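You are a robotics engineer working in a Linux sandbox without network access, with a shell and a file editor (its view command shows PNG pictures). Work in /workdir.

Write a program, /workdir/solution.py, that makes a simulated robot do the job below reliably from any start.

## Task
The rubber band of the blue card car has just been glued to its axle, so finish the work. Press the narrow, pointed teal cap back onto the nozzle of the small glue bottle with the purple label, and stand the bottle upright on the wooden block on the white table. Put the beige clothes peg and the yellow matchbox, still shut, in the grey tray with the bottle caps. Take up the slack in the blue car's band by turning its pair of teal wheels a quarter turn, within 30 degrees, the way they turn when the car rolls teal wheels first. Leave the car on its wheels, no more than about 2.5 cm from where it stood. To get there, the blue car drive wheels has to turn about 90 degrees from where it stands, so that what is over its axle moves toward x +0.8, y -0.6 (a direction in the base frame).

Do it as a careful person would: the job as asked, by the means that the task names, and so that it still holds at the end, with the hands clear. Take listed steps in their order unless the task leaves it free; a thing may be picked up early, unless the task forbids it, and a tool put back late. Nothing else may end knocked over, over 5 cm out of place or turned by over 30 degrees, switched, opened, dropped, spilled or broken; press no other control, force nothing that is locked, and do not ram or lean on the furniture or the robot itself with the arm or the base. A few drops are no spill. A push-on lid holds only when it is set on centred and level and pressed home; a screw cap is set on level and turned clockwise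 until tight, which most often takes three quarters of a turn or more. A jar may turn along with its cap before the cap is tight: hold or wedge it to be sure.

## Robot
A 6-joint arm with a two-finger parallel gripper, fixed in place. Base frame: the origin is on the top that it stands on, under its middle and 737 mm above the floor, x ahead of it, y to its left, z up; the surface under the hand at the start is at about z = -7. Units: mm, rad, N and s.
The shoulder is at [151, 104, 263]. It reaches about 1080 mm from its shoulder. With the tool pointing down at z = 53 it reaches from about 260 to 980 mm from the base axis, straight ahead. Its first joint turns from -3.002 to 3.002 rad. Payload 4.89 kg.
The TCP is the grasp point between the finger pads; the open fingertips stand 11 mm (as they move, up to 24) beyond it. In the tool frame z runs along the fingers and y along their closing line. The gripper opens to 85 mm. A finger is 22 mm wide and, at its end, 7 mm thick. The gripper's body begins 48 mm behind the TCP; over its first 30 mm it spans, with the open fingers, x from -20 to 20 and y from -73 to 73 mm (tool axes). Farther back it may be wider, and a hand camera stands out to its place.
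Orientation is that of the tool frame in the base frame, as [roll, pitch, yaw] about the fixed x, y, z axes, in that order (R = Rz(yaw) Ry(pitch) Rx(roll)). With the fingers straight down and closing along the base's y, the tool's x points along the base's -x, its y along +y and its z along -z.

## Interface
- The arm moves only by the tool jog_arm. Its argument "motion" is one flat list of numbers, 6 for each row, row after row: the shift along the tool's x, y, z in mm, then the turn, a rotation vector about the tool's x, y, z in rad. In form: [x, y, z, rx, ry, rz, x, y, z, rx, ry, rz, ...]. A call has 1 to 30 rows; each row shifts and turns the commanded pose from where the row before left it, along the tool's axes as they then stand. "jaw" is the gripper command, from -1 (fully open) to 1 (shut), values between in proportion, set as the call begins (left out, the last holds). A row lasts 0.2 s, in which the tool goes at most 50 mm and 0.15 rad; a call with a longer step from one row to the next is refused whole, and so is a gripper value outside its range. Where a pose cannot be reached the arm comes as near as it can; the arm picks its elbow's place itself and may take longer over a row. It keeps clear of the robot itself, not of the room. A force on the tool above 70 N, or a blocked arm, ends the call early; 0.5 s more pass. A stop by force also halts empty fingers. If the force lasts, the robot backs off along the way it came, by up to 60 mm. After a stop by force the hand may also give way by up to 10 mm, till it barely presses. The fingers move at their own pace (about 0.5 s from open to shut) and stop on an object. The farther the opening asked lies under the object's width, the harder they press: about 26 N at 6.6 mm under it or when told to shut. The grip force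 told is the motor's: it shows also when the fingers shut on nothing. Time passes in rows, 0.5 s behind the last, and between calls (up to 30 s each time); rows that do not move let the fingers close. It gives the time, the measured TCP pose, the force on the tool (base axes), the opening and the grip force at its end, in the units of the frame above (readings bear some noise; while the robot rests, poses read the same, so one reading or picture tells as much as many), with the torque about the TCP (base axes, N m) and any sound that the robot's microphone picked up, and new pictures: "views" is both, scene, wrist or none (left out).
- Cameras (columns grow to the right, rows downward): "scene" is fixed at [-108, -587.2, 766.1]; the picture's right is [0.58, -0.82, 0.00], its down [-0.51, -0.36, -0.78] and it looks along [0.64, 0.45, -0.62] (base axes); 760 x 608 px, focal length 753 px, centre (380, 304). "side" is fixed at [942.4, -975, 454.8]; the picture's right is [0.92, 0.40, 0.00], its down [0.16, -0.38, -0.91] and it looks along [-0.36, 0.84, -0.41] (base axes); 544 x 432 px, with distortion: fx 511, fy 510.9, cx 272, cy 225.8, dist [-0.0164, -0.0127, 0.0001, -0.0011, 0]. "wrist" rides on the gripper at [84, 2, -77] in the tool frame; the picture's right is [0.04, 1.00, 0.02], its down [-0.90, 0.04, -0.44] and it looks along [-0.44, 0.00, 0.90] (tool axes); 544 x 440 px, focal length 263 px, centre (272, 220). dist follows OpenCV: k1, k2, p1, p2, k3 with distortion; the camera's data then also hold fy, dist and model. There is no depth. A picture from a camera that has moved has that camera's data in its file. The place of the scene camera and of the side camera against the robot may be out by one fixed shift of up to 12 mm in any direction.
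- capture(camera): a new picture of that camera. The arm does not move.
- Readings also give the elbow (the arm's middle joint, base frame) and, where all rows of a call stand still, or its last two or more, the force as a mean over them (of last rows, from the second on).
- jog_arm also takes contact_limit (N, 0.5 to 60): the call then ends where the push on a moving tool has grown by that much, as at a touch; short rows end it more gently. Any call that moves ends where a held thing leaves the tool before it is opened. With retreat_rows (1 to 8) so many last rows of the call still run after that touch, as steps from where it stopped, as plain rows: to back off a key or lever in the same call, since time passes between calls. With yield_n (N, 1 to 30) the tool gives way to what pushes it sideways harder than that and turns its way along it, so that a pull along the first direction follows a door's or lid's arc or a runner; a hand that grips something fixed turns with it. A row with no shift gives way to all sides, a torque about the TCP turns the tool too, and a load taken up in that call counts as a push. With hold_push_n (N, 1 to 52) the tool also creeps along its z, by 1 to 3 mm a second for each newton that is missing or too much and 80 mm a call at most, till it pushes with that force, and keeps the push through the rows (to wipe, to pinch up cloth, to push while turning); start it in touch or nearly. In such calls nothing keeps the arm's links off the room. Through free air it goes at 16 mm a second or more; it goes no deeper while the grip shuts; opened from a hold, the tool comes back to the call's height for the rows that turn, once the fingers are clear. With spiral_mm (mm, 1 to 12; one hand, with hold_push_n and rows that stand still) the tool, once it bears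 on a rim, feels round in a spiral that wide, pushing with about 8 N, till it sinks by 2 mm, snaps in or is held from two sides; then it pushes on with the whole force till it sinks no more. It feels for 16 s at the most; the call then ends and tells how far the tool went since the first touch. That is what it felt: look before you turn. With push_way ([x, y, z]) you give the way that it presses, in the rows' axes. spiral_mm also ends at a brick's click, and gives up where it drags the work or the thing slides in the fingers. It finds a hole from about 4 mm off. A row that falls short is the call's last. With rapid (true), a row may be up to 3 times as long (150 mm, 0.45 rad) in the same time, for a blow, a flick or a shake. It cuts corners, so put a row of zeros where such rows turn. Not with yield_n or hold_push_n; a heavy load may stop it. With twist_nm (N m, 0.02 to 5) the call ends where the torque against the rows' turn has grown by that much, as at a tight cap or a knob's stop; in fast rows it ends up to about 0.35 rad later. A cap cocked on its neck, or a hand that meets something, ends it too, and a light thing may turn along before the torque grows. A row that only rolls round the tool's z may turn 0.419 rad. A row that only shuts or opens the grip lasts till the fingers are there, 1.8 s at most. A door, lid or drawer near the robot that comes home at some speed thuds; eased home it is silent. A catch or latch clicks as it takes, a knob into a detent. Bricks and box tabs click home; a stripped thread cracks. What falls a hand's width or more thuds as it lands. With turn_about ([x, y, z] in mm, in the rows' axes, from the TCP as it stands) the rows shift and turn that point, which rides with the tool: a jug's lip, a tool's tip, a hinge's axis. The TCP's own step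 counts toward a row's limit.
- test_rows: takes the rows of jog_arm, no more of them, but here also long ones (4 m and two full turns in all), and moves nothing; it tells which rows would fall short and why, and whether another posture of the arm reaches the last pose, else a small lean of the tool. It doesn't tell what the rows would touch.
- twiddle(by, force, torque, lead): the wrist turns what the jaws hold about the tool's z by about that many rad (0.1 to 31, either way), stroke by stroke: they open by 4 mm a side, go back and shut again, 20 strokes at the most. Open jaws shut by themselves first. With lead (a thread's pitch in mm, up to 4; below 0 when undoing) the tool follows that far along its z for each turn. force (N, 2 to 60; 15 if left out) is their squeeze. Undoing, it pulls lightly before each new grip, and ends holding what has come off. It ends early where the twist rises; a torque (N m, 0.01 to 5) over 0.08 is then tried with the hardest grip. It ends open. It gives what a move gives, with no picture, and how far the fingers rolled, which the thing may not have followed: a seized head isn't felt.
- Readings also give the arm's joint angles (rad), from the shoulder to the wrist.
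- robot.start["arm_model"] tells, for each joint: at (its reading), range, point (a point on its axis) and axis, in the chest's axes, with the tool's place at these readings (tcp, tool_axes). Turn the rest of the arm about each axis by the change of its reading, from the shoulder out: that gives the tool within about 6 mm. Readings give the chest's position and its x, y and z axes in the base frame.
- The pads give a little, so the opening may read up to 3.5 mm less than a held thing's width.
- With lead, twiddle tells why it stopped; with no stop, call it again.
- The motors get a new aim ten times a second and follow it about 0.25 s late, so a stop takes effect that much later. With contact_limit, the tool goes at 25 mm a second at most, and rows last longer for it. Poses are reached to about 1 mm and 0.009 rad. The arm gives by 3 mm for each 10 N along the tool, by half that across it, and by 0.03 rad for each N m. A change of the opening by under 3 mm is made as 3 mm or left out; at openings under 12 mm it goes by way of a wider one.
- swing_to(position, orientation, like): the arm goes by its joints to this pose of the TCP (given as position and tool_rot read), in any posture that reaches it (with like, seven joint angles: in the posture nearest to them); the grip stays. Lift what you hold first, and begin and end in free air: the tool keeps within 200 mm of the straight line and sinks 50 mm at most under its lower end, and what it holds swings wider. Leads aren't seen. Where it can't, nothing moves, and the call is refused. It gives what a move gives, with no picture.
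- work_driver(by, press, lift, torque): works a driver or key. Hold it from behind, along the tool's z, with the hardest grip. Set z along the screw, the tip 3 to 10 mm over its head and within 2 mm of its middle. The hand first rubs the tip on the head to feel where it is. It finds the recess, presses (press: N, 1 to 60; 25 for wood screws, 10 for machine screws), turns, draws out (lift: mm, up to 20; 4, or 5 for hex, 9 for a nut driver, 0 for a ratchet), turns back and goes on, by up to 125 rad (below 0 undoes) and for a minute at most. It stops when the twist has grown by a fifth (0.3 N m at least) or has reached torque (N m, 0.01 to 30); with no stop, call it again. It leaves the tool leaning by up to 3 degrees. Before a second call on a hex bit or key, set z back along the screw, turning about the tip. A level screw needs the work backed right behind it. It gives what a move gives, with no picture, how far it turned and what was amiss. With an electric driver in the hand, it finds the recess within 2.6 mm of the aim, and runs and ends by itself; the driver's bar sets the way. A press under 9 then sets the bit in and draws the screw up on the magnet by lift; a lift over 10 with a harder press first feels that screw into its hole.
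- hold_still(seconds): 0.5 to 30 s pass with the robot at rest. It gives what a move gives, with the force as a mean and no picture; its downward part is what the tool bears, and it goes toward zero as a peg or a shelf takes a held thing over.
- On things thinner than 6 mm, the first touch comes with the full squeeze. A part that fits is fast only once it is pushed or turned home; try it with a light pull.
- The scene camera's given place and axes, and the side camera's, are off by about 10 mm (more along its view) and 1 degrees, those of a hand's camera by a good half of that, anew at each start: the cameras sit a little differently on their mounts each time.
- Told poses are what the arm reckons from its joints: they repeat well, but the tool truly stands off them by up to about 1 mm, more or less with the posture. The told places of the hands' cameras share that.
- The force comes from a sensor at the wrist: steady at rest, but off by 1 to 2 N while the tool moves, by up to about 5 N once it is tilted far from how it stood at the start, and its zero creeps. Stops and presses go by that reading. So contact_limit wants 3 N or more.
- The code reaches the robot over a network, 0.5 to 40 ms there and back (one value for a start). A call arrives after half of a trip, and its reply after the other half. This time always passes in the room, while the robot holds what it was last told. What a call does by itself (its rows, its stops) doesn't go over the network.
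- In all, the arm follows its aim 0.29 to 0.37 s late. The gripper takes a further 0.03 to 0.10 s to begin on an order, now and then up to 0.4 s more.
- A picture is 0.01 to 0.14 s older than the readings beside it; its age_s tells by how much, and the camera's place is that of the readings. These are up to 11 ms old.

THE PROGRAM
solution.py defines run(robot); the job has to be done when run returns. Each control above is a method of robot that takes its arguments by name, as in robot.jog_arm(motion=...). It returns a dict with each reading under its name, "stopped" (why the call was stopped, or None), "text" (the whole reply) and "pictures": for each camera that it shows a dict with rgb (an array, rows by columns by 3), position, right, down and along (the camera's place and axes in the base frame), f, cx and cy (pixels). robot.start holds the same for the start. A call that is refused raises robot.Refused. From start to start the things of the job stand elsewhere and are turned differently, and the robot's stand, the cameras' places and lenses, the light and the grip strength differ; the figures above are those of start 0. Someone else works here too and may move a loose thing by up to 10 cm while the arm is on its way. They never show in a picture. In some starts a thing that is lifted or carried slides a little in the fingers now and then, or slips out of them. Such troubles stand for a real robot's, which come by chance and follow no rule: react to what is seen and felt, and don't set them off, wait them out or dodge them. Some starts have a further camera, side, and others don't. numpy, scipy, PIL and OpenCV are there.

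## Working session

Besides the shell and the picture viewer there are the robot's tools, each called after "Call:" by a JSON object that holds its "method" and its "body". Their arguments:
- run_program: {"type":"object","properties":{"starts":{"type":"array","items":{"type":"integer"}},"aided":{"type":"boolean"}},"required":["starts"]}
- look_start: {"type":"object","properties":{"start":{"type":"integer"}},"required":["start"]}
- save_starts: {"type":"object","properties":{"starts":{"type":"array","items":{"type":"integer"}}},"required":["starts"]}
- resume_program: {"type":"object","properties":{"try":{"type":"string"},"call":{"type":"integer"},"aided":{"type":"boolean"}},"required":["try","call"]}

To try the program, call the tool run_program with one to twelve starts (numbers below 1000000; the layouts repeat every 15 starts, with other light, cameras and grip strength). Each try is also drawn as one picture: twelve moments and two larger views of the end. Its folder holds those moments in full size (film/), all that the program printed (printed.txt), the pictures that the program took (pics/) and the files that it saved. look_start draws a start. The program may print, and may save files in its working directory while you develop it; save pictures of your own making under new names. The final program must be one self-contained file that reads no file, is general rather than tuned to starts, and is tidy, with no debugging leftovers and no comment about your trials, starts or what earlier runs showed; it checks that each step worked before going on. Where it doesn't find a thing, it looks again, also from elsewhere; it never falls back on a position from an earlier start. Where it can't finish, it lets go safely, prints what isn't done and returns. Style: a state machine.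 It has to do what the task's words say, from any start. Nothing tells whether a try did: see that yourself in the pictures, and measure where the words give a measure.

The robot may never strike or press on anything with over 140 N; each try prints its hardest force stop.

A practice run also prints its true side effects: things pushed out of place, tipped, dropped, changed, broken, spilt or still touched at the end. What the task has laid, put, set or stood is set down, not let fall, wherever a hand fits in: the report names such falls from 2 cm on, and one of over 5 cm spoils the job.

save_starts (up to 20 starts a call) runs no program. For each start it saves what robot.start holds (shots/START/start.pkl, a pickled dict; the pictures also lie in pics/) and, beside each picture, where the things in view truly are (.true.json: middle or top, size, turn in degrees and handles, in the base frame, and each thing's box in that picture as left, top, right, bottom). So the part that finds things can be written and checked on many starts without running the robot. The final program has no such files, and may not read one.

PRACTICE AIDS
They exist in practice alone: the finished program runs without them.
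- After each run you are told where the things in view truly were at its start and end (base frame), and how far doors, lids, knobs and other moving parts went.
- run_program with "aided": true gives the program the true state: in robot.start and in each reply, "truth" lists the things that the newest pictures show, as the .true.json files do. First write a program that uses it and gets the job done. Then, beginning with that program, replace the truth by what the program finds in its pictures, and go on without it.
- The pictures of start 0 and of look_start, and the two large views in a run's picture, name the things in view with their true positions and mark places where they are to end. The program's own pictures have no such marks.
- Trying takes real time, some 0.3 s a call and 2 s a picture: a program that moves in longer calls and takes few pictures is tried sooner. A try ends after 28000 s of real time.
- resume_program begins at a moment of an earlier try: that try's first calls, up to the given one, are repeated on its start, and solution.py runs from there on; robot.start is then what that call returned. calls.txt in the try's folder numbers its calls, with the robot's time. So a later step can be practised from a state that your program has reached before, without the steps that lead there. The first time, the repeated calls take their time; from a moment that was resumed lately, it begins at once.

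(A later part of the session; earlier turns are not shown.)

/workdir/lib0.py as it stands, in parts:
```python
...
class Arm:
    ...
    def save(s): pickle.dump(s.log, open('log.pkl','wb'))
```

```bash
cd /workdir; ls runs | tail -8; ls runs/031_start2705 runs/031_start2705/pics runs/031_start2705/film; cat runs/031_start2705/printed.txt; cat src/g_job.py
```

```text
030_start421
030_start437
031_start1504
031_start2705
031_start3906
031_start5107
031_start6309
031_start7510
runs/031_start2705:
calls.txt
film
film.png
pics
printed.txt
solution.py

runs/031_start2705/film:
00_0s.png
01_20s.png
02_68s.png
03_93s.png
04_115s.png
05_136s.png
06_169s.png
07_204s.png
08_244s.png
09_297s.png
10_382s.png
11_443s.png

runs/031_start2705/pics:
000_scene.json
000_scene.png
000_side.json
000_side.png
000_wrist.json
000_wrist.png
002_wrist.json
002_wrist.png
005_wrist.json
005_wrist.png
007_wrist.json
007_wrist.png
010_wrist.json
010_wrist.png
012_wrist.json
012_wrist.png
014_wrist.json
014_wrist.png
017_wrist.json
017_wrist.png
019_wrist.json
019_wrist.png
022_wrist.json
022_wrist.png
024_wrist.json
024_wrist.png
033_wrist.json
033_wrist.png
035_wrist.json
035_wrist.png
038_wrist.json
038_wrist.png
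040_wrist.json
040_wrist.png
044_wrist.json
044_wrist.png
047_wrist.json
047_wrist.png
049_wrist.json
049_wrist.png
052_wrist.json
052_wrist.png
054_wrist.json
054_wrist.png
057_wrist.json
057_wrist.png
059_wrist.json
059_wrist.png
071_wrist.json
071_wrist.png
105_wrist.json
105_wrist.png
107_wrist.json
107_wrist.png
110_wrist.json
110_wrist.png
112_wrist.json
112_wrist.png
114_wrist.json
114_wrist.png
123_wrist.json
123_wrist.png
131_wrist.json
131_wrist.png
133_wrist.json
133_wrist.png
136_wrist.json
136_wrist.png
138_wrist.json
138_wrist.png
140_wrist.json
140_wrist.png
143_wrist.json
143_wrist.png
173_wrist.json
173_wrist.png
175_wrist.json
175_wrist.png
178_wrist.json
178_wrist.png
180_wrist.json
180_wrist.png
182_wrist.json
182_wrist.png
192_wrist.json
192_wrist.png
199_wrist.json
199_wrist.png
201_wrist.json
201_wrist.png
203_wrist.json
203_wrist.png
206_wrist.json
206_wrist.png
209_wrist.json
209_wrist.png
211_wrist.json
211_wrist.png
214_wrist.json
214_wrist.png
225_wrist.json
225_wrist.png
232_wrist.json
232_wrist.png
234_wrist.json
234_wrist.png
237_wrist.json
237_wrist.png
239_wrist.json
239_wrist.png
241_wrist.json
241_wrist.png
259_wrist.json
259_wrist.png
261_wrist.json
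261_wrist.png
The job is done.


# ---------------------------------------------------------------- the job

LONGEST_ROLL = 21.0


class State(Enum):
    SURVEY = "survey the table"
    SEAT_CAP = "set the cap on the nozzle"
    PRESS_CAP = "press the cap home"
    STAND_BOTTLE = "stand the bottle on the block"
    STOW_PEG = "put the peg in the tray"
    STOW_MATCHBOX = "put the matchbox in the tray"
    WIND = "turn the teal wheels"
    DONE = "done"


AFTER_GIVING_UP = {State.SURVEY: State.DONE, State.SEAT_CAP: State.STAND_BOTTLE, State.PRESS_CAP: State.STAND_BOTTLE,
                   State.STAND_BOTTLE: State.STOW_PEG, State.STOW_PEG: State.STOW_MATCHBOX,
                   State.STOW_MATCHBOX: State.WIND, State.WIND: State.DONE}


class Job(Worker):
    """The state machine: each step checks its own result and gives the next state."""

    ATTEMPTS = 7

    def __init__(self, robot):
        super().__init__(robot)
        self.undone = []
        self.cap_top = None
        self.car_home = None

    def run(self):
        steps = {State.SURVEY: self.survey, State.SEAT_CAP: self.seat_cap, State.PRESS_CAP: self.press_cap,
                 State.STAND_BOTTLE: self.stand_bottle, State.STOW_PEG: self.stow_peg,
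                 State.STOW_MATCHBOX: self.stow_matchbox, State.WIND: self.wind}
        order, state, visits = list(State), State.SURVEY, Counter()
        while state is not State.DONE:
            visits[state] += 1
            if visits[state] > self.ATTEMPTS:
                self.undone += order[order.index(state):order.index(AFTER_GIVING_UP[state])]
                state = AFTER_GIVING_UP[state]
                continue
            try:
                state = steps[state]()
            except Exception as trouble:
                print(f"Could not {state.value}: {trouble}")
                self.setbacks += 1
                self.get_clear()
        self.get_clear()
        print("Not done: " + ", ".join(state.value for state in self.undone) if self.undone else "The job is done.")

    def get_clear(self):
        """Leave the hand empty and well above the table."""
        for _ in range(3 if self.room else 0):
            try:
                return self.let_go()
            except (Setback, self.robot.Refused) as trouble:
                print(f"Could not let go: {trouble}")

    def survey(self):
        """Calibrate the hand camera, feel the table's height and find the wall."""
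        arm = self.arm
        fixed = [View(picture) for name, picture in self.robot.start["pictures"].items() if name != "wrist"]
        cars = [car for view in fixed for car in find("car", [view], 0.0, worst=3.0)]
        if cars:
            self.hub = cars[0].foot
        outward = arm.outward(self.hub)
        views = [self.view_from(at(self.hub - back * heading(outward + turn), height), outward + turn, pitch)
                 for turn, height, pitch, back in SURVEY_VIEWS]
        self.mount = calibrate_mount(views, match_marks(views, self.hub, -4.0))
        views = [View(view.picture, view.tool, self.mount) for view in views]
        self.overview = views + fixed
        self.room = Room(self.hub, -4.0)
        self.room.update(views)
        self.room = Room(self.hub, self.feel_table())
        self.room.update(views)
        self.hub = at(next(self.leads("car"), self.hub), self.room.table)
        normal, distance = find_wall(views, next(self.leads("tray"), self.hub))
        self.room.wall = normal, distance - 20
        tray = self.locate("tray")
        self.room.wall = find_wall(views + self.close_views["tray"], tray.foot)
        return State.SEAT_CAP

    def feel_table(self):
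        """The table's height, by touch at a bare place."""
        room = self.room
        free = ndimage.distance_transform_edt(~room.littered) * room.CELL
        merit = np.minimum(free, 80) - np.linalg.norm(room.grid - self.hub, axis=-1) / 2
        places = room.grid.reshape(-1, 3)[np.argsort(-merit, axis=None)]
        poses = (Pose.of_tips(place, room.table, 0.0, self.arm.outward(place)) for place in places)
        pose = next(pose for pose in poses if self.arm.reaches(pose))
        self.travel(pose.shifted(45 * UP), gap=0.0)
        height = self.touch_down(pose, above=20.0, below=22.0)
        if not np.isfinite(height):
            raise Setback("the fingers did not meet the table")
        self.withdraw(60.0)
        return room.table + height

    def upright(self, kind):
        """Locate the cap or the bottle, and stand it up if it has fallen over."""
        thing = self.locate(kind)
        if thing.fallen:
            self.grasp(kind, thing)
            self.set_aside()
            thing = self.locate(kind)
        if thing.fallen:
            raise Setback(f"the {kind} fell over again")
        return thing

    def seat_cap(self):
        """Lower the cap over the nozzle until it bears on the bottle, and let go."""
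        arm = self.arm
        self.locate("block")
        bottle, cap = self.upright("bottle"), self.upright("cap")
        self.grasp("cap", cap)
        if apart(cap.foot, bottle.foot) > bottle.size[0] / 2:
            self.confirm_bottle(bottle)
        elif self.cap_is_fast(bottle):
            return State.STAND_BOTTLE
        seat = bottle.foot + CAP_SEAT * bottle.scale * UP
        pose = self.load.pose_for(seat, arm.outward(seat))
        over_nozzle = pose.shifted((bottle.top - seat[2] + 12) * UP)
        self.travel(over_nozzle.shifted(8 * UP))
        arm.move(over_nozzle, within=0.8)
        self.confirm_held()
        arm.sounds.clear()
        height = self.touch_down(pose, above=bottle.top - seat[2] + 8, below=7.0)
        if not -np.inf < height < 12:
            raise Setback("the cap missed the nozzle")
        self.cap_top = seat + (height + cap.size[2]) * UP
        self.release()
        return State.PRESS_CAP

    def confirm_bottle(self, bottle):
        """With the cap in hand, check from beside the bottle that it still stands where it was seen."""
        arm, yaw, ground = self.arm, self.arm.outward(bottle.foot), self.ground()
        poses = [self.load.pose_for(bottle.foot + turned(yaw) @ [-35, side, CARRY_HEIGHT], yaw) for side in (-65, 65)]
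        poses = [pose.shifted(max(self.rise_over(ground, pose.apply(self.body())), 0) * UP) for pose in poses]
        self.travel(arm.within_reach(max(poses, key=lambda pose: pose.point @ self.room.wall[0])))
        self.confirm_held()
        seen = find("bottle", [self.capture()], self.room.table, worst=2.6)
        if not any(apart(other.foot, bottle.foot) < 8 for other in seen):
            raise Setback("the bottle has moved")

    def cap_is_fast(self, bottle):
        """Draw the gripped cap off the nozzle; if the bottle comes along, set both down again."""
        pose, view = self.arm.pose, self.capture()
        before = PURPLE.mask(view) & view.outline(bottle.corners(3.0))
        self.withdraw(32.0)
        if np.sum(before & PURPLE.mask(self.capture())) <= 0.5 * before.sum():
            return False
        self.touch_down(pose)
        self.release()
        return True

    def press_cap(self):
        """Press on the cap with shut fingers, ever harder, until it is heard to snap."""
        arm = self.arm

        def snapped():
            return any("snap" in sound or "click" in sound for sound in arm.sounds)

        pose = Pose.of_tips(self.cap_top, self.cap_top[2], 0.0, arm.pose.yaw)
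        arm.move(pose.shifted(18 * UP), gap=0.0)
        arm.move(pose.shifted(10 * UP), within=0.8)
        unloaded = arm.force[2]
        if not np.isfinite(self.touch_down(pose, above=8.0, below=14.0)):
            self.withdraw(40.0)
            return State.SEAT_CAP
        pushed, lowest = np.zeros(3), arm.point[2] - 11
        while not snapped() and arm.force[2] - unloaded < 56 and pushed[2] > -40 and arm.point[2] > lowest:
            shift = at(np.clip(0.8 * (pose.point - arm.point), -0.8, 0.8), -2.5)
            arm.nudge(shift)
            pushed += shift
        arm.nudge(-pushed)
        self.withdraw(40.0)
        return State.STAND_BOTTLE if snapped() else State.SEAT_CAP

    def wears_cap(self, bottle):
        neck = bottle.foot + np.arange(CAP_SEAT + 4, BOTTLE_SIZE[2] - 4)[:, None, None] * bottle.scale * UP
        return any(view.sample(CAP_TEAL.mask(view), neck).mean() > 0.3 for view in self.close_views["bottle"])

    def stand_bottle(self):
        """Set the capped bottle on the block, until it is seen to stand there."""
        self.room.known.pop("cap", None)
        block, bottle = self.locate("block"), self.upright("bottle")
        if not (self.wears_cap(bottle) or State.PRESS_CAP in self.undone):
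            return State.SEAT_CAP
        if block.inset(bottle.foot) > bottle.size[0] / 2 + 2 and bottle.foot[2] > block.top - 10:
            return State.STOW_PEG
        self.grasp("bottle", bottle)
        self.set_down(at(block.foot, block.top), self.arm.outward(block.foot), leeway=16.0, onto=("block", block.top))
        return State.STAND_BOTTLE

    def look_into_tray(self):
        """Locate the tray and its bottle caps. Gives what has been put in it."""
        room, tray = self.room, self.locate("tray")
        views = self.close_views["tray"]
        stowed = {}
        for kind, colour in (("peg", WOOD), ("matchbox", YELLOW)):
            things = find(kind, views, room.table + TRAY_FLOOR)
            if kind in room.known and room.known[kind].shows(colour, views):
                things.append(room.known[kind])
            for thing in things:
                if tray.inset(thing.corners()).min() > -4:
                    stowed.setdefault(kind, thing)
        room.known.update(stowed)
        room.bottle_caps = [cap for cap in find_bottle_caps(views, tray)
                            if all(thing.inset(cap.foot) < -5 for thing in stowed.values())]
        return stowed

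    def spot_in_tray(self, load):
        """The place and yaw with the most room for a load and the fingers, and how much room that is."""
        room, tray = self.room, self.room.known["tray"]
        around, fixed = Surroundings(room, tray.foot), Surroundings(room, tray.foot, ignore="bottle caps")
        places = level_grid(tray.foot, 110, 1.5, room.table + TRAY_FLOOR).reshape(-1, 3)
        places = places[tray.inset(places) > 20]
        body = np.vstack([hand_points(load.gap + RELEASE_SLACK[load.kind]), load.points])
        options = []
        for yaw in tray.yaw + np.arange(48) * np.pi / 24:
            if self.arm.reaches(load.pose_for(tray.foot, yaw)):
                points = load.pose_for(np.zeros(3), yaw).apply(body) + places[:, None]
                clearance = around.clearance(points)
                merit = (np.minimum(clearance, 10) + 4 * np.minimum(fixed.clearance(points), 2)
                         + 2 * np.minimum(room.wall_gap(points), WALL_MARGIN + 3)
                         - 0.5 * abs(wrap(yaw - bearing(room.wall[0]))))
                options.append((merit.max(), places[merit.argmax()], yaw, clearance[merit.argmax()]))
        if not options:
            raise Setback("the tray is out of reach")
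        return max(options, key=lambda option: option[0])[1:]

    def make_room(self):
        """Ease the tray's bottle caps aside until the matchbox fits between them. Gives its berth."""
        for attempt in range(4):
            tray = self.room.known["tray"]
            box = Thing(np.zeros(3), 0.0, MATCHBOX_SIZE * tray.scale, 1.0, 0.0)
            grip = Pose.of_tips(box.foot, TIP_HEIGHTS["matchbox"], box.size[1], 0.0)
            foot, yaw, clearance = self.spot_in_tray(Load.taken("matchbox", box, grip, box.size[1]))
            berth = replace(box, foot=foot, yaw=yaw)
            if clearance > 3.0 or attempt == 3:
                return berth
            fingers = replace(berth, size=np.array([FINGER_WIDTH, box.size[1] + 28, box.size[2]]))
            for cap in self.room.bottle_caps:
                places = level_grid(cap.foot, 24, 1.0, cap.foot[2]).reshape(-1, 3)
                needed = cap.size[0] / 2 + 6.5
                places = places[np.maximum(berth.inset(places), fingers.inset(places)) < -needed]
                goal = min(places, key=lambda place: apart(place, cap.foot), default=cap.foot)
                if apart(goal, cap.foot) > 1.5:
                    self.push(cap, goal - cap.foot, berth.foot)
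            self.withdraw(40.0)
            self.look_into_tray()

    def push(self, cap, shift, start):
        """Shove a bottle cap with the shut fingertips, coming down at start."""
        arm, way = self.arm, shift / np.linalg.norm(shift)
        facing = bearing(self.room.wall[0])
        yaw = facing + np.clip(wrap(bearing(way) - facing, np.pi / 2), -0.6, 0.6)
        reach = np.abs(way @ turned(yaw)) @ [FINGER_WIDTH / 2, FINGER_THICKNESS + 1, 0]
        touch = cap.foot - (cap.size[0] / 2 + reach) * way
        for pitch in (0.0, 0.1, 0.2, 0.3, 0.4):
            poses = [Pose.of_tips(place, cap.foot[2] + 3, 0.0, yaw, pitch) for place in (start, touch, touch + shift)]
            if min(self.room.wall_gap(pose.apply(hand_points(0.0))) for pose in poses) > WALL_MARGIN:
                self.travel(poses[0].shifted(25 * UP), gap=0.0)
                if not any(arm.feel_to(pose, step=4.0) for pose in poses):
                    arm.move(poses[1], step=10.0)
                self.withdraw(25.0)
                return

    def stow(self, kind):
        """Put the thing in the tray. Tells whether it was seen to lie there already."""
        stowed = self.look_into_tray()
        if kind in stowed and stowed[kind].foot[2] < self.room.table + TRAY_FLOOR + 7:
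            return True
        berth = None if "matchbox" in stowed else self.make_room()
        self.grasp(kind, self.locate(kind))
        if abs(self.load.pitch) > 0.25 or self.load.gap > 46:
            self.set_aside()
            self.grasp(kind, self.locate(kind))
        if kind == "peg" and berth:
            self.room.bottle_caps.append(berth)
        foot, yaw, _ = self.spot_in_tray(self.load)
        self.set_down(foot, yaw, leeway=12.5, onto=("tray", foot[2] + 0.8 * BOTTLE_CAP_SIZE[2]))
        return False

    def stow_peg(self):
        return State.STOW_MATCHBOX if self.stow("peg") else State.STOW_PEG

    def stow_matchbox(self):
        return State.WIND if self.stow("matchbox") else State.STOW_MATCHBOX

    def wind(self):
        """Turn the teal wheels by rolling them on the table, until the car is seen to have gone far enough."""
        arm, car = self.arm, self.locate("car")
        home, forward = car.foot if self.car_home is None else self.car_home, heading(car.yaw)
        remaining = min(np.pi / 2 * WHEEL_RADIUS * car.scale, LONGEST_ROLL) - (car.foot - home) @ forward
        if abs(remaining) < 2.0:
            return State.DONE
        self.grasp("car", car)
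        self.car_home = home
        unloaded, onto_drive_wheels = arm.force[2], 0.02 * np.cross(UP, forward)
        try:
            arm.nudge(0.7 * UP, onto_drive_wheels)
            arm.bear_down(unloaded + 4.5)
            arm.nudge(remaining * forward, step=1.5)
            arm.nudge(0.3 * UP, -onto_drive_wheels)
        finally:
            self.release()
        return State.WIND


def run(robot):
    Job(robot).run()
```

```bash
cd /workdir; cat src/f_worker.py; cat build.sh
```

```text
# ---------------------------------------------------------------- skills

ROUND_KINDS, FLAT_KINDS = ("cap", "bottle"), ("peg", "matchbox")
WALL_MARGIN = 6.0
CAR_MARGIN = 130.0
CARRY_HEIGHT = 28.0
GENTLE_SQUEEZE = 15.0
PITCHES = np.arange(-7, 8) / 10
# Costs of a grasp from which it is worth looking round first, or shifting the thing.
CRAMPED, UNWIELDY = 7.0, 30.0
TIP_HEIGHTS = {"cap": 4.0, "bottle": 14.0, "peg": 2.8, "matchbox": 3.2, "car": 7.7}
RELEASE_SLACK = {"cap": 16.0, "bottle": 22.0, "peg": 9.0, "matchbox": 7.0, "car": 16.0}
# Close looks: turn to either side of the arm, slant from the vertical, distance.
VANTAGES = {"bottle": (0.8, 0.85, 215), "cap": (0.9, 0.45, 225), "tray": (0.5, 0.35, 270)}
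# The first pictures: turn from the arm's plane, camera height, pitch, distance back from the middle.
SURVEY_VIEWS = ((-1.7, 400, -0.15, 0), (-0.4, 400, 0.3, 0), (0.0, 400, -0.1, 0), (1.7, 400, -0.15, 0),
                (1.9, 400, 0.35, 0), (2.7, 300, -0.45, 0), (1.2, 240, -0.1, 100), (0.0, 220, 0.15, 130),
                (-1.2, 270, -0.6, 0), (-2.7, 240, 0.0, 110))


@dataclass(frozen=True)
class Load:
    """A thing in the fingers: its foot and outline in the tool frame, and the pitch that stands it upright."""
    kind: str
    foot: np.ndarray
    points: np.ndarray
    pitch: float
    gap: float

    @staticmethod
    def taken(kind, thing, pose, gap):
        """The closing fingers centre the thing and turn it parallel to themselves."""
        yaw = thing.yaw - wrap(thing.yaw - pose.yaw, np.pi / 2 if kind == "matchbox" else np.pi)
        across = pose.axes[:, 1]
        thing = replace(thing, yaw=yaw, foot=thing.foot + across * (across @ (pose.point - thing.foot)))
        foot, pitch = thing.foot, pose.pitch
        if thing.fallen and kind in ROUND_KINDS:
            foot = foot + thing.size[2] / 2 * UP - thing.size[0] / 2 * heading(yaw)
            pitch += np.pi / 2 * np.cos(yaw - pose.yaw)
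        return Load(kind, (foot - pose.point) @ pose.axes, (thing.hull() - pose.point) @ pose.axes, pitch, gap)

    def pose_for(self, foot, yaw):
        return Pose(foot, yaw, self.pitch).by_point(self.foot)


def grasp_options(kind, thing):
    """Ways to take a thing: how awkward each is, the pose, the opening before and the width gripped."""
    lowest = thing.foot[2] + TIP_HEIGHTS[kind]
    if kind in ROUND_KINDS and not thing.fallen:
        for yaw, pitch, slack in product(np.arange(24) * np.pi / 12, PITCHES, (20, 10)):
            pose = Pose.of_tips(thing.foot, lowest, thing.size[1], yaw, pitch)
            yield 12 * abs(pitch) - slack / 10, pose, thing.size[1] + slack, thing.size[1]
        return
    if kind in ROUND_KINDS:
        lowest = thing.foot[2] + 2.5
        stances = [(0.0, 0.0, pitch) for pitch in (-1.05, -1.15)] + [(np.pi, 0.0, pitch) for pitch in (0.52, 0.42)]
        offsets = (3.0,) if kind == "cap" else (-12.0, -8.0)
    else:
        turns = np.arange(0, 4, 1 if kind == "matchbox" else 2) * np.pi / 2
        skews = {"peg": np.arange(-0.8, 0.81, 0.2), "matchbox": (-0.3, -0.15, 0.0, 0.15, 0.3)}.get(kind, (0.0,))
        stances = list(product(turns, skews, PITCHES))
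        offsets = {"peg": (5.0, -3.0, 13.0, 21.0, -11.0), "matchbox": (0.0, 9.0, -9.0), "car": (6.0,)}[kind]
    for (turn, skew, pitch), offset, slack in product(stances, offsets, (18, 9)):
        lengthwise = abs(np.sin(turn)) > 0.5
        if lengthwise and offset or abs(offset * skew) > 8:
            continue
        width = thing.size[0 if lengthwise else 1]
        pose = Pose.of_tips(thing.foot + offset * heading(thing.yaw), lowest, width, thing.yaw + turn + skew, pitch)
        opening = width / np.cos(skew) + FINGER_WIDTH * abs(np.tan(skew)) + slack
        awkward = (12 * abs(pitch) + 10 * abs(skew) + 30 * skew ** 2 + 6 * lengthwise
                   + abs(offset - offsets[0]) / 5 - slack / 10)
        yield awkward, pose, min(opening, FULL_GAP), width


class Worker:
    """Looks for things, takes them and sets them down."""

    def __init__(self, robot):
        self.robot, self.arm = robot, Arm(robot)
        self.mount = np.zeros(6)
        self.camera = (np.array(robot.start["pictures"]["wrist"]["position"]) - self.arm.point) @ self.arm.axes
        self.hub = at(self.arm.point, 0.0)
        self.room = None
        self.load = None
        self.overview = []
        self.close_views = {}
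        self.missed_grasps = []
        self.doubted = []
        self.setbacks = 0

    # Getting about

    def body(self, gap=None):
        """Tool-frame points of the hand and its load."""
        points = hand_points(self.arm.gap if gap is None else gap)
        return points if self.load is None else np.vstack([points, self.load.points])

    def ground(self):
        """The height at which each place of the room can be passed with room to spare."""
        return ndimage.maximum_filter(self.room.heights(self.room.grid, 68.0), 11) + self.room.table + 14

    def rise_over(self, ground, points):
        """How far each set of points has to rise to clear the ground."""
        return (ground[cells(self.room.grid, points)] - points[..., 2]).max(-1)

    def travel(self, goal, gap=None, within=2.0):
        """Go up, across and down: well above everything when empty; low and round the car with a load."""
        arm, room, start = self.arm, self.room, self.arm.pose
        body = self.body(max(arm.gap, gap or 0.0))
        least = room.table + (CARRY_HEIGHT if self.load else 125)
        ground = np.maximum(self.ground(), least)
        margin = min(25.0, room.wall_gap(start.apply(body)), room.wall_gap(goal.apply(body))) - 3

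        def route(*vias):
            legs = zip([start, *vias], [*vias, goal])
            poses = [start] + [pose for leg in legs for pose in arm.between(*leg, 30.0)]
            points = np.array([pose.apply(body) for pose in poses])
            if room.wall_gap(points).min() < margin:
                return np.inf, poses
            lift = self.rise_over(ground, points)
            heights = ndimage.maximum_filter1d(lift + [pose.point[2] for pose in poses], 3)
            heights = np.maximum(ndimage.grey_closing(heights, 5), min(start.point[2], goal.point[2]))
            risk = (np.maximum(points[..., 2].min(1) + lift - least - 15, 0).sum() / 15
                    + sum(max(CAR_MARGIN - apart(pose.point, self.hub), 0) for pose in poses) / 15)
            return len(poses) + risk * bool(self.load), [pose.at_height(z) for pose, z in zip(poses, heights)]

        routes = [route()]
        if routes[0][0] > len(routes[0][1]) + 4:
            halfway = routes[0][1][len(routes[0][1]) // 2]
            for place, like in product(level_grid(halfway.point, 300, 60, 0).reshape(-1, 3), (start, halfway, goal)):
                via = replace(like, point=at(place, halfway.point[2]))
                if arm.reaches(via) and room.holds(place, self.hub):
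                    routes.append(route(via))
            away = -room.wall[0] * 110
            routes.append(route(start.shifted(away), goal.shifted(away)))
        cost, poses = min(routes, key=lambda option: option[0])
        if not np.isfinite(cost):
            raise Setback("the wall is in the way")
        arm.move(*map(arm.within_reach, poses), goal, gap=gap, step=35.0 if self.load else 48.0, within=within)

    # Looking

    def capture(self, camera="wrist"):
        picture = self.robot.capture(camera=camera)["pictures"][camera]
        tool = (self.arm.point, self.arm.axes, self.arm.gap) if camera == "wrist" else None
        view = View(picture, tool, self.mount)
        if tool and self.load:
            view.clear = view.clear & ~morph(view.outline(self.arm.pose.apply(self.load.points)), cv2.MORPH_DILATE, 14)
        return view

    def view_from(self, place, yaw, pitch):
        """A picture with the hand camera high in the air at place."""
        self.arm.move(self.arm.within_reach(Pose(place, yaw, pitch).by_point(self.camera)), gap=FULL_GAP, within=40.0)
        return self.capture()

    def look_at(self, aim, turn, slant, distance):
        """A picture of aim, from as near as may be to that side of the arm, slant and distance."""
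        gap = None if self.load else FULL_GAP
        body, ground = self.body(gap), self.ground()
        changes = product(np.arange(-0.75, 0.76, 0.25), np.arange(-0.2, 0.71, 0.1), (0, 30, 60, 110, 180))
        for swing, lean, back in sorted(changes, key=lambda c: abs(c[0]) + 2.5 * abs(c[1]) + c[2] / 120):
            yaw = self.arm.outward(aim) + turn + swing
            place = aim + (distance + back) * turned(yaw, slant + lean)[:, 2]
            pose = Pose(place, yaw, slant + lean - 0.3).by_point(self.camera)
            points = pose.apply(body)
            if self.arm.reaches(pose) and self.room.wall_gap(points) > 25 and self.rise_over(ground, points) < 0:
                self.travel(pose, gap, within=40.0)
                return self.capture()
        return None

    def on_table(self, thing, view):
        """Whether a sighting has bare table round it, between the robot, the wall and the tray."""
        grid = level_grid(thing.foot, thing.size[0] / 2 + 45, 4.0, thing.foot[2])
        bare, seen = [view.sample(mask, grid)[~thing.covers(grid, 12.0)].sum() for mask in (view.bare, view.clear)]
        return (bare > 0.35 * seen and 250 < apart(thing.foot, self.arm.pivot) < 1200
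                and self.room.wall_gap(thing.foot[None]) > -40
                and bearing(thing.foot) < bearing(self.room.known.get("tray", thing).foot) + 0.15)

    def leads(self, kind):
        """Places where the thing might be, from ever more pictures."""
        def sighted(views):
            things = [(thing.misfit + view.grain(thing.foot) / 4 + 0.5 * thing.fallen, thing) for view in views
                      for thing in find(kind, [view], self.room.table, worst=2.6) if self.on_table(thing, view)]
            things = [(rank - 0.25 * sum(apart(thing.foot, other.foot) < 40 for _, other in things), thing)
                      for rank, thing in things]
            return [thing.foot for _, thing in sorted(things, key=lambda entry: entry[0])]

        if kind in self.room.known:
            yield self.room.known[kind].foot
        else:
            yield from sighted(self.overview)
        for centre, height in ((self.arm.point, 340), (self.hub, 400)):
            centre = centre - self.room.wall[0] * max(0.0, 260 - self.room.wall_gap(centre[None]))
            for turn in (0.0, 1.4, 2.7, -1.4, -2.7):
                pose = Pose(at(centre, height), self.arm.outward(centre) + turn, 0.1).by_point(self.camera)
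                self.travel(self.arm.within_reach(pose), None if self.load else FULL_GAP)
                yield from sighted([self.capture(), self.capture("scene")])

    def inspect(self, kind, lead):
        """Look at a place from several sides; gives the thing once two of the pictures agree on it."""
        room, tray = self.room, self.room.known.get("tray")
        level = room.table + TRAY_FLOOR * (kind != "tray" and tray is not None and tray.inset(lead) > 0)
        turn, slant, distance = VANTAGES.get(kind, (0.9, 0.3, 235))
        side = np.copysign(turn, wrap(self.arm.pose.yaw - self.arm.outward(self.arm.point)))
        views, found = [], []
        for way in (1, -1, 0, 1.8, -1.8):
            if found or len(views) > 1 and not any(find(kind, [view], level) for view in views):
                break
            view = self.look_at(lead + 10 * UP, way * side + 0.35 * np.sin(2.0 * self.setbacks), slant, distance)
            if view:
                found = [(thing, [other, view]) for other in views for thing in find(kind, [other, view], level)]
                views.append(view)
        room.remove(kind)
        if found:
            room.known[kind], self.close_views[kind] = min(found, key=lambda entry: entry[0].misfit)
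        room.update(views, room.known.get(kind))
        return room.known.get(kind)

    def locate(self, kind):
        """Find the thing and measure it from close by."""
        tried = []
        for lead in self.leads(kind):
            if any(apart(lead, place) < 45 for place in tried):
                continue
            tried.append(lead)
            for _ in range(3):
                thing = self.inspect(kind, lead)
                if thing is None:
                    break
                if apart(thing.foot, lead) < 35:
                    return thing
                lead = thing.foot
        raise Setback(f"the {kind} is nowhere to be seen")

    def confirm_unmoved(self, kind, z):
        """Check that the coloured patches which the thing showed at height z are still there."""
        thing = self.room.known[kind]
        grid = level_grid(thing.foot, 120, 1.0, z)
        vivid = np.all([view.sample(view.vividness, grid) > 0.22 for view in self.close_views[kind]], 0)
        core = morph(vivid & thing.covers(grid), cv2.MORPH_ERODE, 2)
        view = self.capture()
        marks = core & ~morph(core, cv2.MORPH_ERODE, 3) & (view.sample(view.clear, grid) > 0.5)
        found_again = any(apart(thing.foot, place) < 3 for place in self.doubted)
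        if marks.any() and np.mean(view.sample(view.vividness, grid)[marks] > 0.14) < (0.4 if found_again else 0.75):
            self.doubted.append(thing.foot)
            raise Setback(f"the {kind} has moved")

    # Handling

    def plan_grasp(self, kind, thing):
        """The least awkward and least cramped grasp: its cost, and its pose, opening and width."""
        around = Surroundings(self.room, thing.foot, ignore=kind)
        best_cost, best = np.inf, None
        for awkward, pose, opening, width in sorted(grasp_options(kind, thing), key=lambda option: option[0]):
            if awkward > best_cost:
                break
            if not (self.arm.reaches(pose) and self.arm.reaches(pose.shifted(45 * UP))):
                continue
            points = pose.apply(hand_points(opening))
            if self.room.wall_gap(points) < WALL_MARGIN:
                continue
            cost = (awkward + max(0.0, 12 - around.clearance(points)) ** 2 / 10
                    + 3 * (around.clearance(points - 3 * UP, litter=True) < 1)
                    + 0.3 * abs(wrap(pose.yaw - self.arm.outward(pose.point)))
                    + sum(4 * (apart(pose.point, other.point) < 6 and abs(wrap(pose.yaw - other.yaw)) < 0.3)
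                          for other in self.missed_grasps))
            if cost < best_cost:
                best_cost, best = cost, (pose, opening, width)
        return best_cost, best

    def draw_closer(self, kind, thing):
        """Bear lightly on a flat thing with the shut fingertips and slide it to a freer, nearer place."""
        arm, around, outward = self.arm, Surroundings(self.room, thing.foot, ignore=kind), self.arm.outward(thing.foot)

        def ease(swing):
            points = np.vstack([thing.hull() - drawn * heading(outward + swing) for drawn in (25, 40, 55, 70)])
            return min(around.clearance(points), 30) + min(around.clearance(points, litter=True), 8) - 8 * swing ** 2

        options = []
        for offset, swing, pitch in product((-14, 0, 14), np.arange(-4, 5) / 5, PITCHES[PITCHES >= 0]):
            lowest_edge = np.array([FINGER_WIDTH / 2 * np.sign(pitch), 0.0, tip_length(0.0)])
            place = at(thing.foot + offset * heading(thing.yaw), thing.top)
            pose = Pose(place, outward + swing, pitch).by_point(lowest_edge)
            points = pose.apply(hand_points(0.0))
            if arm.reaches(pose) and self.room.wall_gap(points) > WALL_MARGIN:
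                options.append((min(around.clearance(points), 12) - 10 * pitch - abs(swing) - abs(offset) / 7, pose))
        if options:
            pose = max(options, key=lambda option: option[0])[1]
            self.travel(arm.within_reach(pose.shifted(25 * UP)), gap=0.0)
            arm.move(pose.shifted(15 * UP), within=1.0)
            unloaded = arm.force[2]
            if np.isfinite(self.touch_down(pose, above=6.0)):
                arm.bear_down(unloaded + 3.0)
                arm.nudge(-70 * heading(outward + max(np.arange(-6, 7) / 5, key=ease)), step=3.0)
            self.withdraw(30.0)

    def grasp(self, kind, thing):
        """Shut the fingers on a thing that has just been located."""
        arm = self.arm
        cost, plan = self.plan_grasp(kind, thing)
        if cost > CRAMPED:
            views = [self.look_at(thing.foot + 50 * UP, turn, 0.2, 300) for turn in (-1.6, 0.0, 1.6)]
            self.room.update([view for view in views if view], thing)
            cost, plan = self.plan_grasp(kind, thing)
        if cost > UNWIELDY and kind in FLAT_KINDS:
            self.draw_closer(kind, thing)
            thing = self.locate(kind)
            _, plan = self.plan_grasp(kind, thing)
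        if plan is None:
            raise Setback(f"the {kind} is out of reach")
        pose, opening, width = plan
        above = max(thing.size[2] - TIP_HEIGHTS[kind], 10.0) + 22
        self.travel(arm.within_reach(pose.shifted(above * UP)), opening)
        self.confirm_unmoved(kind, thing.top - (12 if kind in ROUND_KINDS and not thing.fallen else 3))
        arm.move(pose.shifted((above - 10) * UP), within=0.9)
        self.missed_grasps.append(pose)
        if arm.feel_to(pose, limit=5.0) and arm.point[2] > pose.point[2] + 2:
            raise Setback(f"the fingers met something beside the {kind}")
        arm.move(pose, step=5.0, within=1.0)
        for gap in [*np.arange(opening - 7, width + 3, -7), *np.arange(width - 2.5, width - 14, -3.1)]:
            arm.set_gap(gap)
            if arm.squeeze > GENTLE_SQUEEZE:
                break
        if not width - 6.5 < arm.gap < width + 4.5:
            arm.set_gap(opening)
            raise Setback(f"the fingers did not get the {kind}")
        self.missed_grasps.pop()
        self.load = Load.taken(kind, thing, arm.pose, arm.gap)
        self.room.remove(kind)

    def load_lost(self):
        """Take up any slack in the grip, and tell whether the fingers then close past the load's width."""
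        if self.arm.squeeze < GENTLE_SQUEEZE / 2:
            self.arm.set_gap(self.arm.gap - 5)
        return self.arm.gap < self.load.gap - 4.5

    def confirm_held(self):
        if self.load_lost():
            raise Setback(f"the {self.load.kind} slipped out of the fingers")

    def touch_down(self, pose, above=12.0, below=5.0):
        """Lower the hand gently until it or its load touches. Gives how far above pose that was."""
        if (self.arm.feel_to(pose.shifted(above * UP))
                or self.arm.feel_to(pose.shifted(-below * UP), limit=3.0, step=1.2)):
            return self.arm.point[2] - pose.point[2]
        return -np.inf

    def release(self):
        """Open a little, note where the load stands and draw the fingers out upwards."""
        arm, load = self.arm, self.load
        points, foot = arm.pose.apply(load.points), arm.pose.apply(load.foot)
        size = np.ptp(points @ turned(arm.pose.yaw), axis=0)
        self.room.known[load.kind] = Thing(foot, arm.pose.yaw, size, 1.0, 0.0)
        self.load = None
        arm.set_gap(load.gap + RELEASE_SLACK[load.kind])
        self.withdraw(points[:, 2].max() + 40 - arm.point[2])

    def withdraw(self, rise):
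        halfway, goal = [self.arm.pose.shifted(part * rise * UP) for part in (0.5, 1.0)]
        straight = [halfway] if self.arm.reaches(halfway, spare=0.0) else []
        self.arm.move(*straight, self.arm.within_reach(goal), step=12.0)

    def set_down(self, foot, yaw, leeway, onto=None):
        """Carry the load to a place, feel that it rests there and let go."""
        pose = self.load.pose_for(foot, yaw)
        self.travel(pose.shifted(26 * UP))
        self.confirm_held()
        if onto:
            self.confirm_unmoved(*onto)
        self.arm.move(pose.shifted(22 * UP), within=0.9)
        if not -np.inf < self.touch_down(pose) < leeway:
            raise Setback(f"the {self.load.kind} did not come to rest where it should")
        self.confirm_held()
        self.release()

    def set_aside(self):
        """Stand the load on a free part of the table where it is easy to take again."""
        arm, room = self.arm, self.room
        around = Surroundings(room, self.hub, half=520, cell=2.0)
        places = level_grid(self.hub, 400, 16, room.table).reshape(-1, 3)
        places = np.array([place for place in places if room.holds(place, self.hub) and room.wall_gap(place[None]) > 150
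                           and apart(place, self.hub) > CAR_MARGIN
                           and arm.reaches(Pose(place + 60 * UP, arm.outward(place)), spare=60.0)])
        options = []
        for yaw in arm.pose.yaw + np.arange(-5, 7) * np.pi / 6:
            pose = self.load.pose_for(np.zeros(3), yaw)
            points = pose.apply(self.body(self.load.gap + 12)) + places[:, None]
            costs = (np.linalg.norm(places - arm.point, axis=1) / 30 + abs(wrap(yaw - arm.pose.yaw))
                     - np.minimum(around.clearance(points), 45) - np.minimum(around.clearance(points, True), 15))
            options += [(cost, place, yaw) for cost, place in zip(costs, places)]
        for _, place, yaw in sorted(options, key=lambda option: option[0]):
            if arm.reaches(self.load.pose_for(place, yaw), spare=30.0):
                return self.set_down(place, yaw, leeway=22.0)
        raise Setback("there is no free place on the table")

    def let_go(self):
        """After a setback: put down what is held and get clear."""
        arm = self.arm
        if self.load:
            arm.jog([[0.0] * 6] * 3)
            if self.load_lost():
                self.room.known[self.load.kind] = Thing(at(arm.point, self.room.table), 0.0, np.ones(3), 1.0, 0.0)
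                self.load = None
        self.withdraw(25.0 if self.load else max(self.room.table + 130 - arm.point[2], 10.0))
        if self.load:
            self.set_aside()
#!/bin/sh
# build.sh [final]
cd /workdir
cat src/[a-w]_*.py > solution.py
[ "$1" = final ] || cat src/x_debug.py >> solution.py
python3 -c "import ast;ast.parse(open('solution.py').read())" && wc -l solution.py
```

View /workdir/runs/031_start2705/film.png

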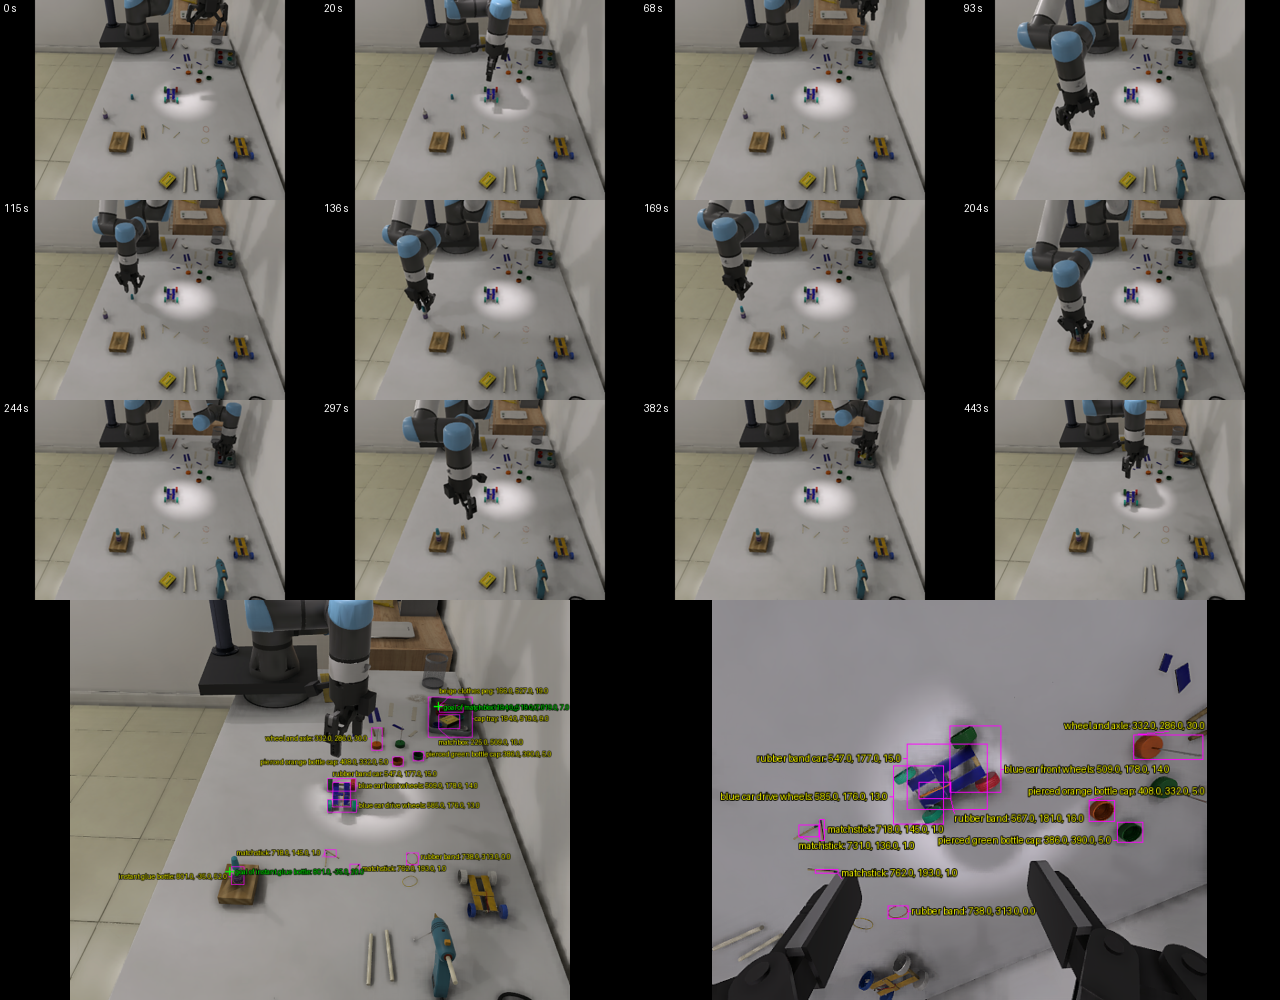

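```bash
cd /workdir; python3 -c "
from PIL import Image
n=[173,175,192,199,201,203,206,225,232,234,237,239]
im=Image.new('RGB',(544*4,440*3))
for i,k in enumerate(n): im.paste(Image.open(f'runs/031_start2705/pics/{k:03d}_wrist.png'),(544*(i%4),440*(i//4)))
im.save('v/m.png')"; sed -n 180,240p runs/031_start2705/calls.txt | cut -c1-220
```

```text
180 358.8 s capture
181 361.8 s jog_arm
182 361.8 s capture
183 362.8 s jog_arm
184 364.5 s jog_arm
185 365.5 s jog_arm
186 366.8 s jog_arm
187 368.0 s jog_arm
188 369.3 s jog_arm
189 380.7 s jog_arm
190 382.2 s jog_arm
191 383.2 s jog_arm
192 383.2 s capture
193 384.3 s jog_arm
194 385.5 s jog_arm
195 388.5 s jog_arm
196 389.8 s jog_arm
197 391.4 s jog_arm
198 394.2 s jog_arm
199 394.2 s capture
200 396.9 s jog_arm
201 396.9 s capture
202 403.0 s jog_arm
203 403.0 s capture
204 407.3 s jog_arm
205 407.3 s capture
206 411.1 s jog_arm
207 411.1 s capture
208 412.2 s jog_arm
209 413.9 s jog_arm
210 414.9 s jog_arm
211 416.1 s jog_arm
212 417.4 s jog_arm
213 418.4 s jog_arm
214 419.9 s jog_arm
215 421.3 s jog_arm
216 422.8 s jog_arm
217 424.2 s jog_arm
218 428.3 s jog_arm
219 429.7 s jog_arm
220 431.4 s jog_arm
221 433.0 s jog_arm
222 434.1 s jog_arm
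223 436.9 s jog_arm
224 436.9 s capture
225 441.1 s jog_arm
226 441.1 s capture
227 442.5 s jog_arm
```

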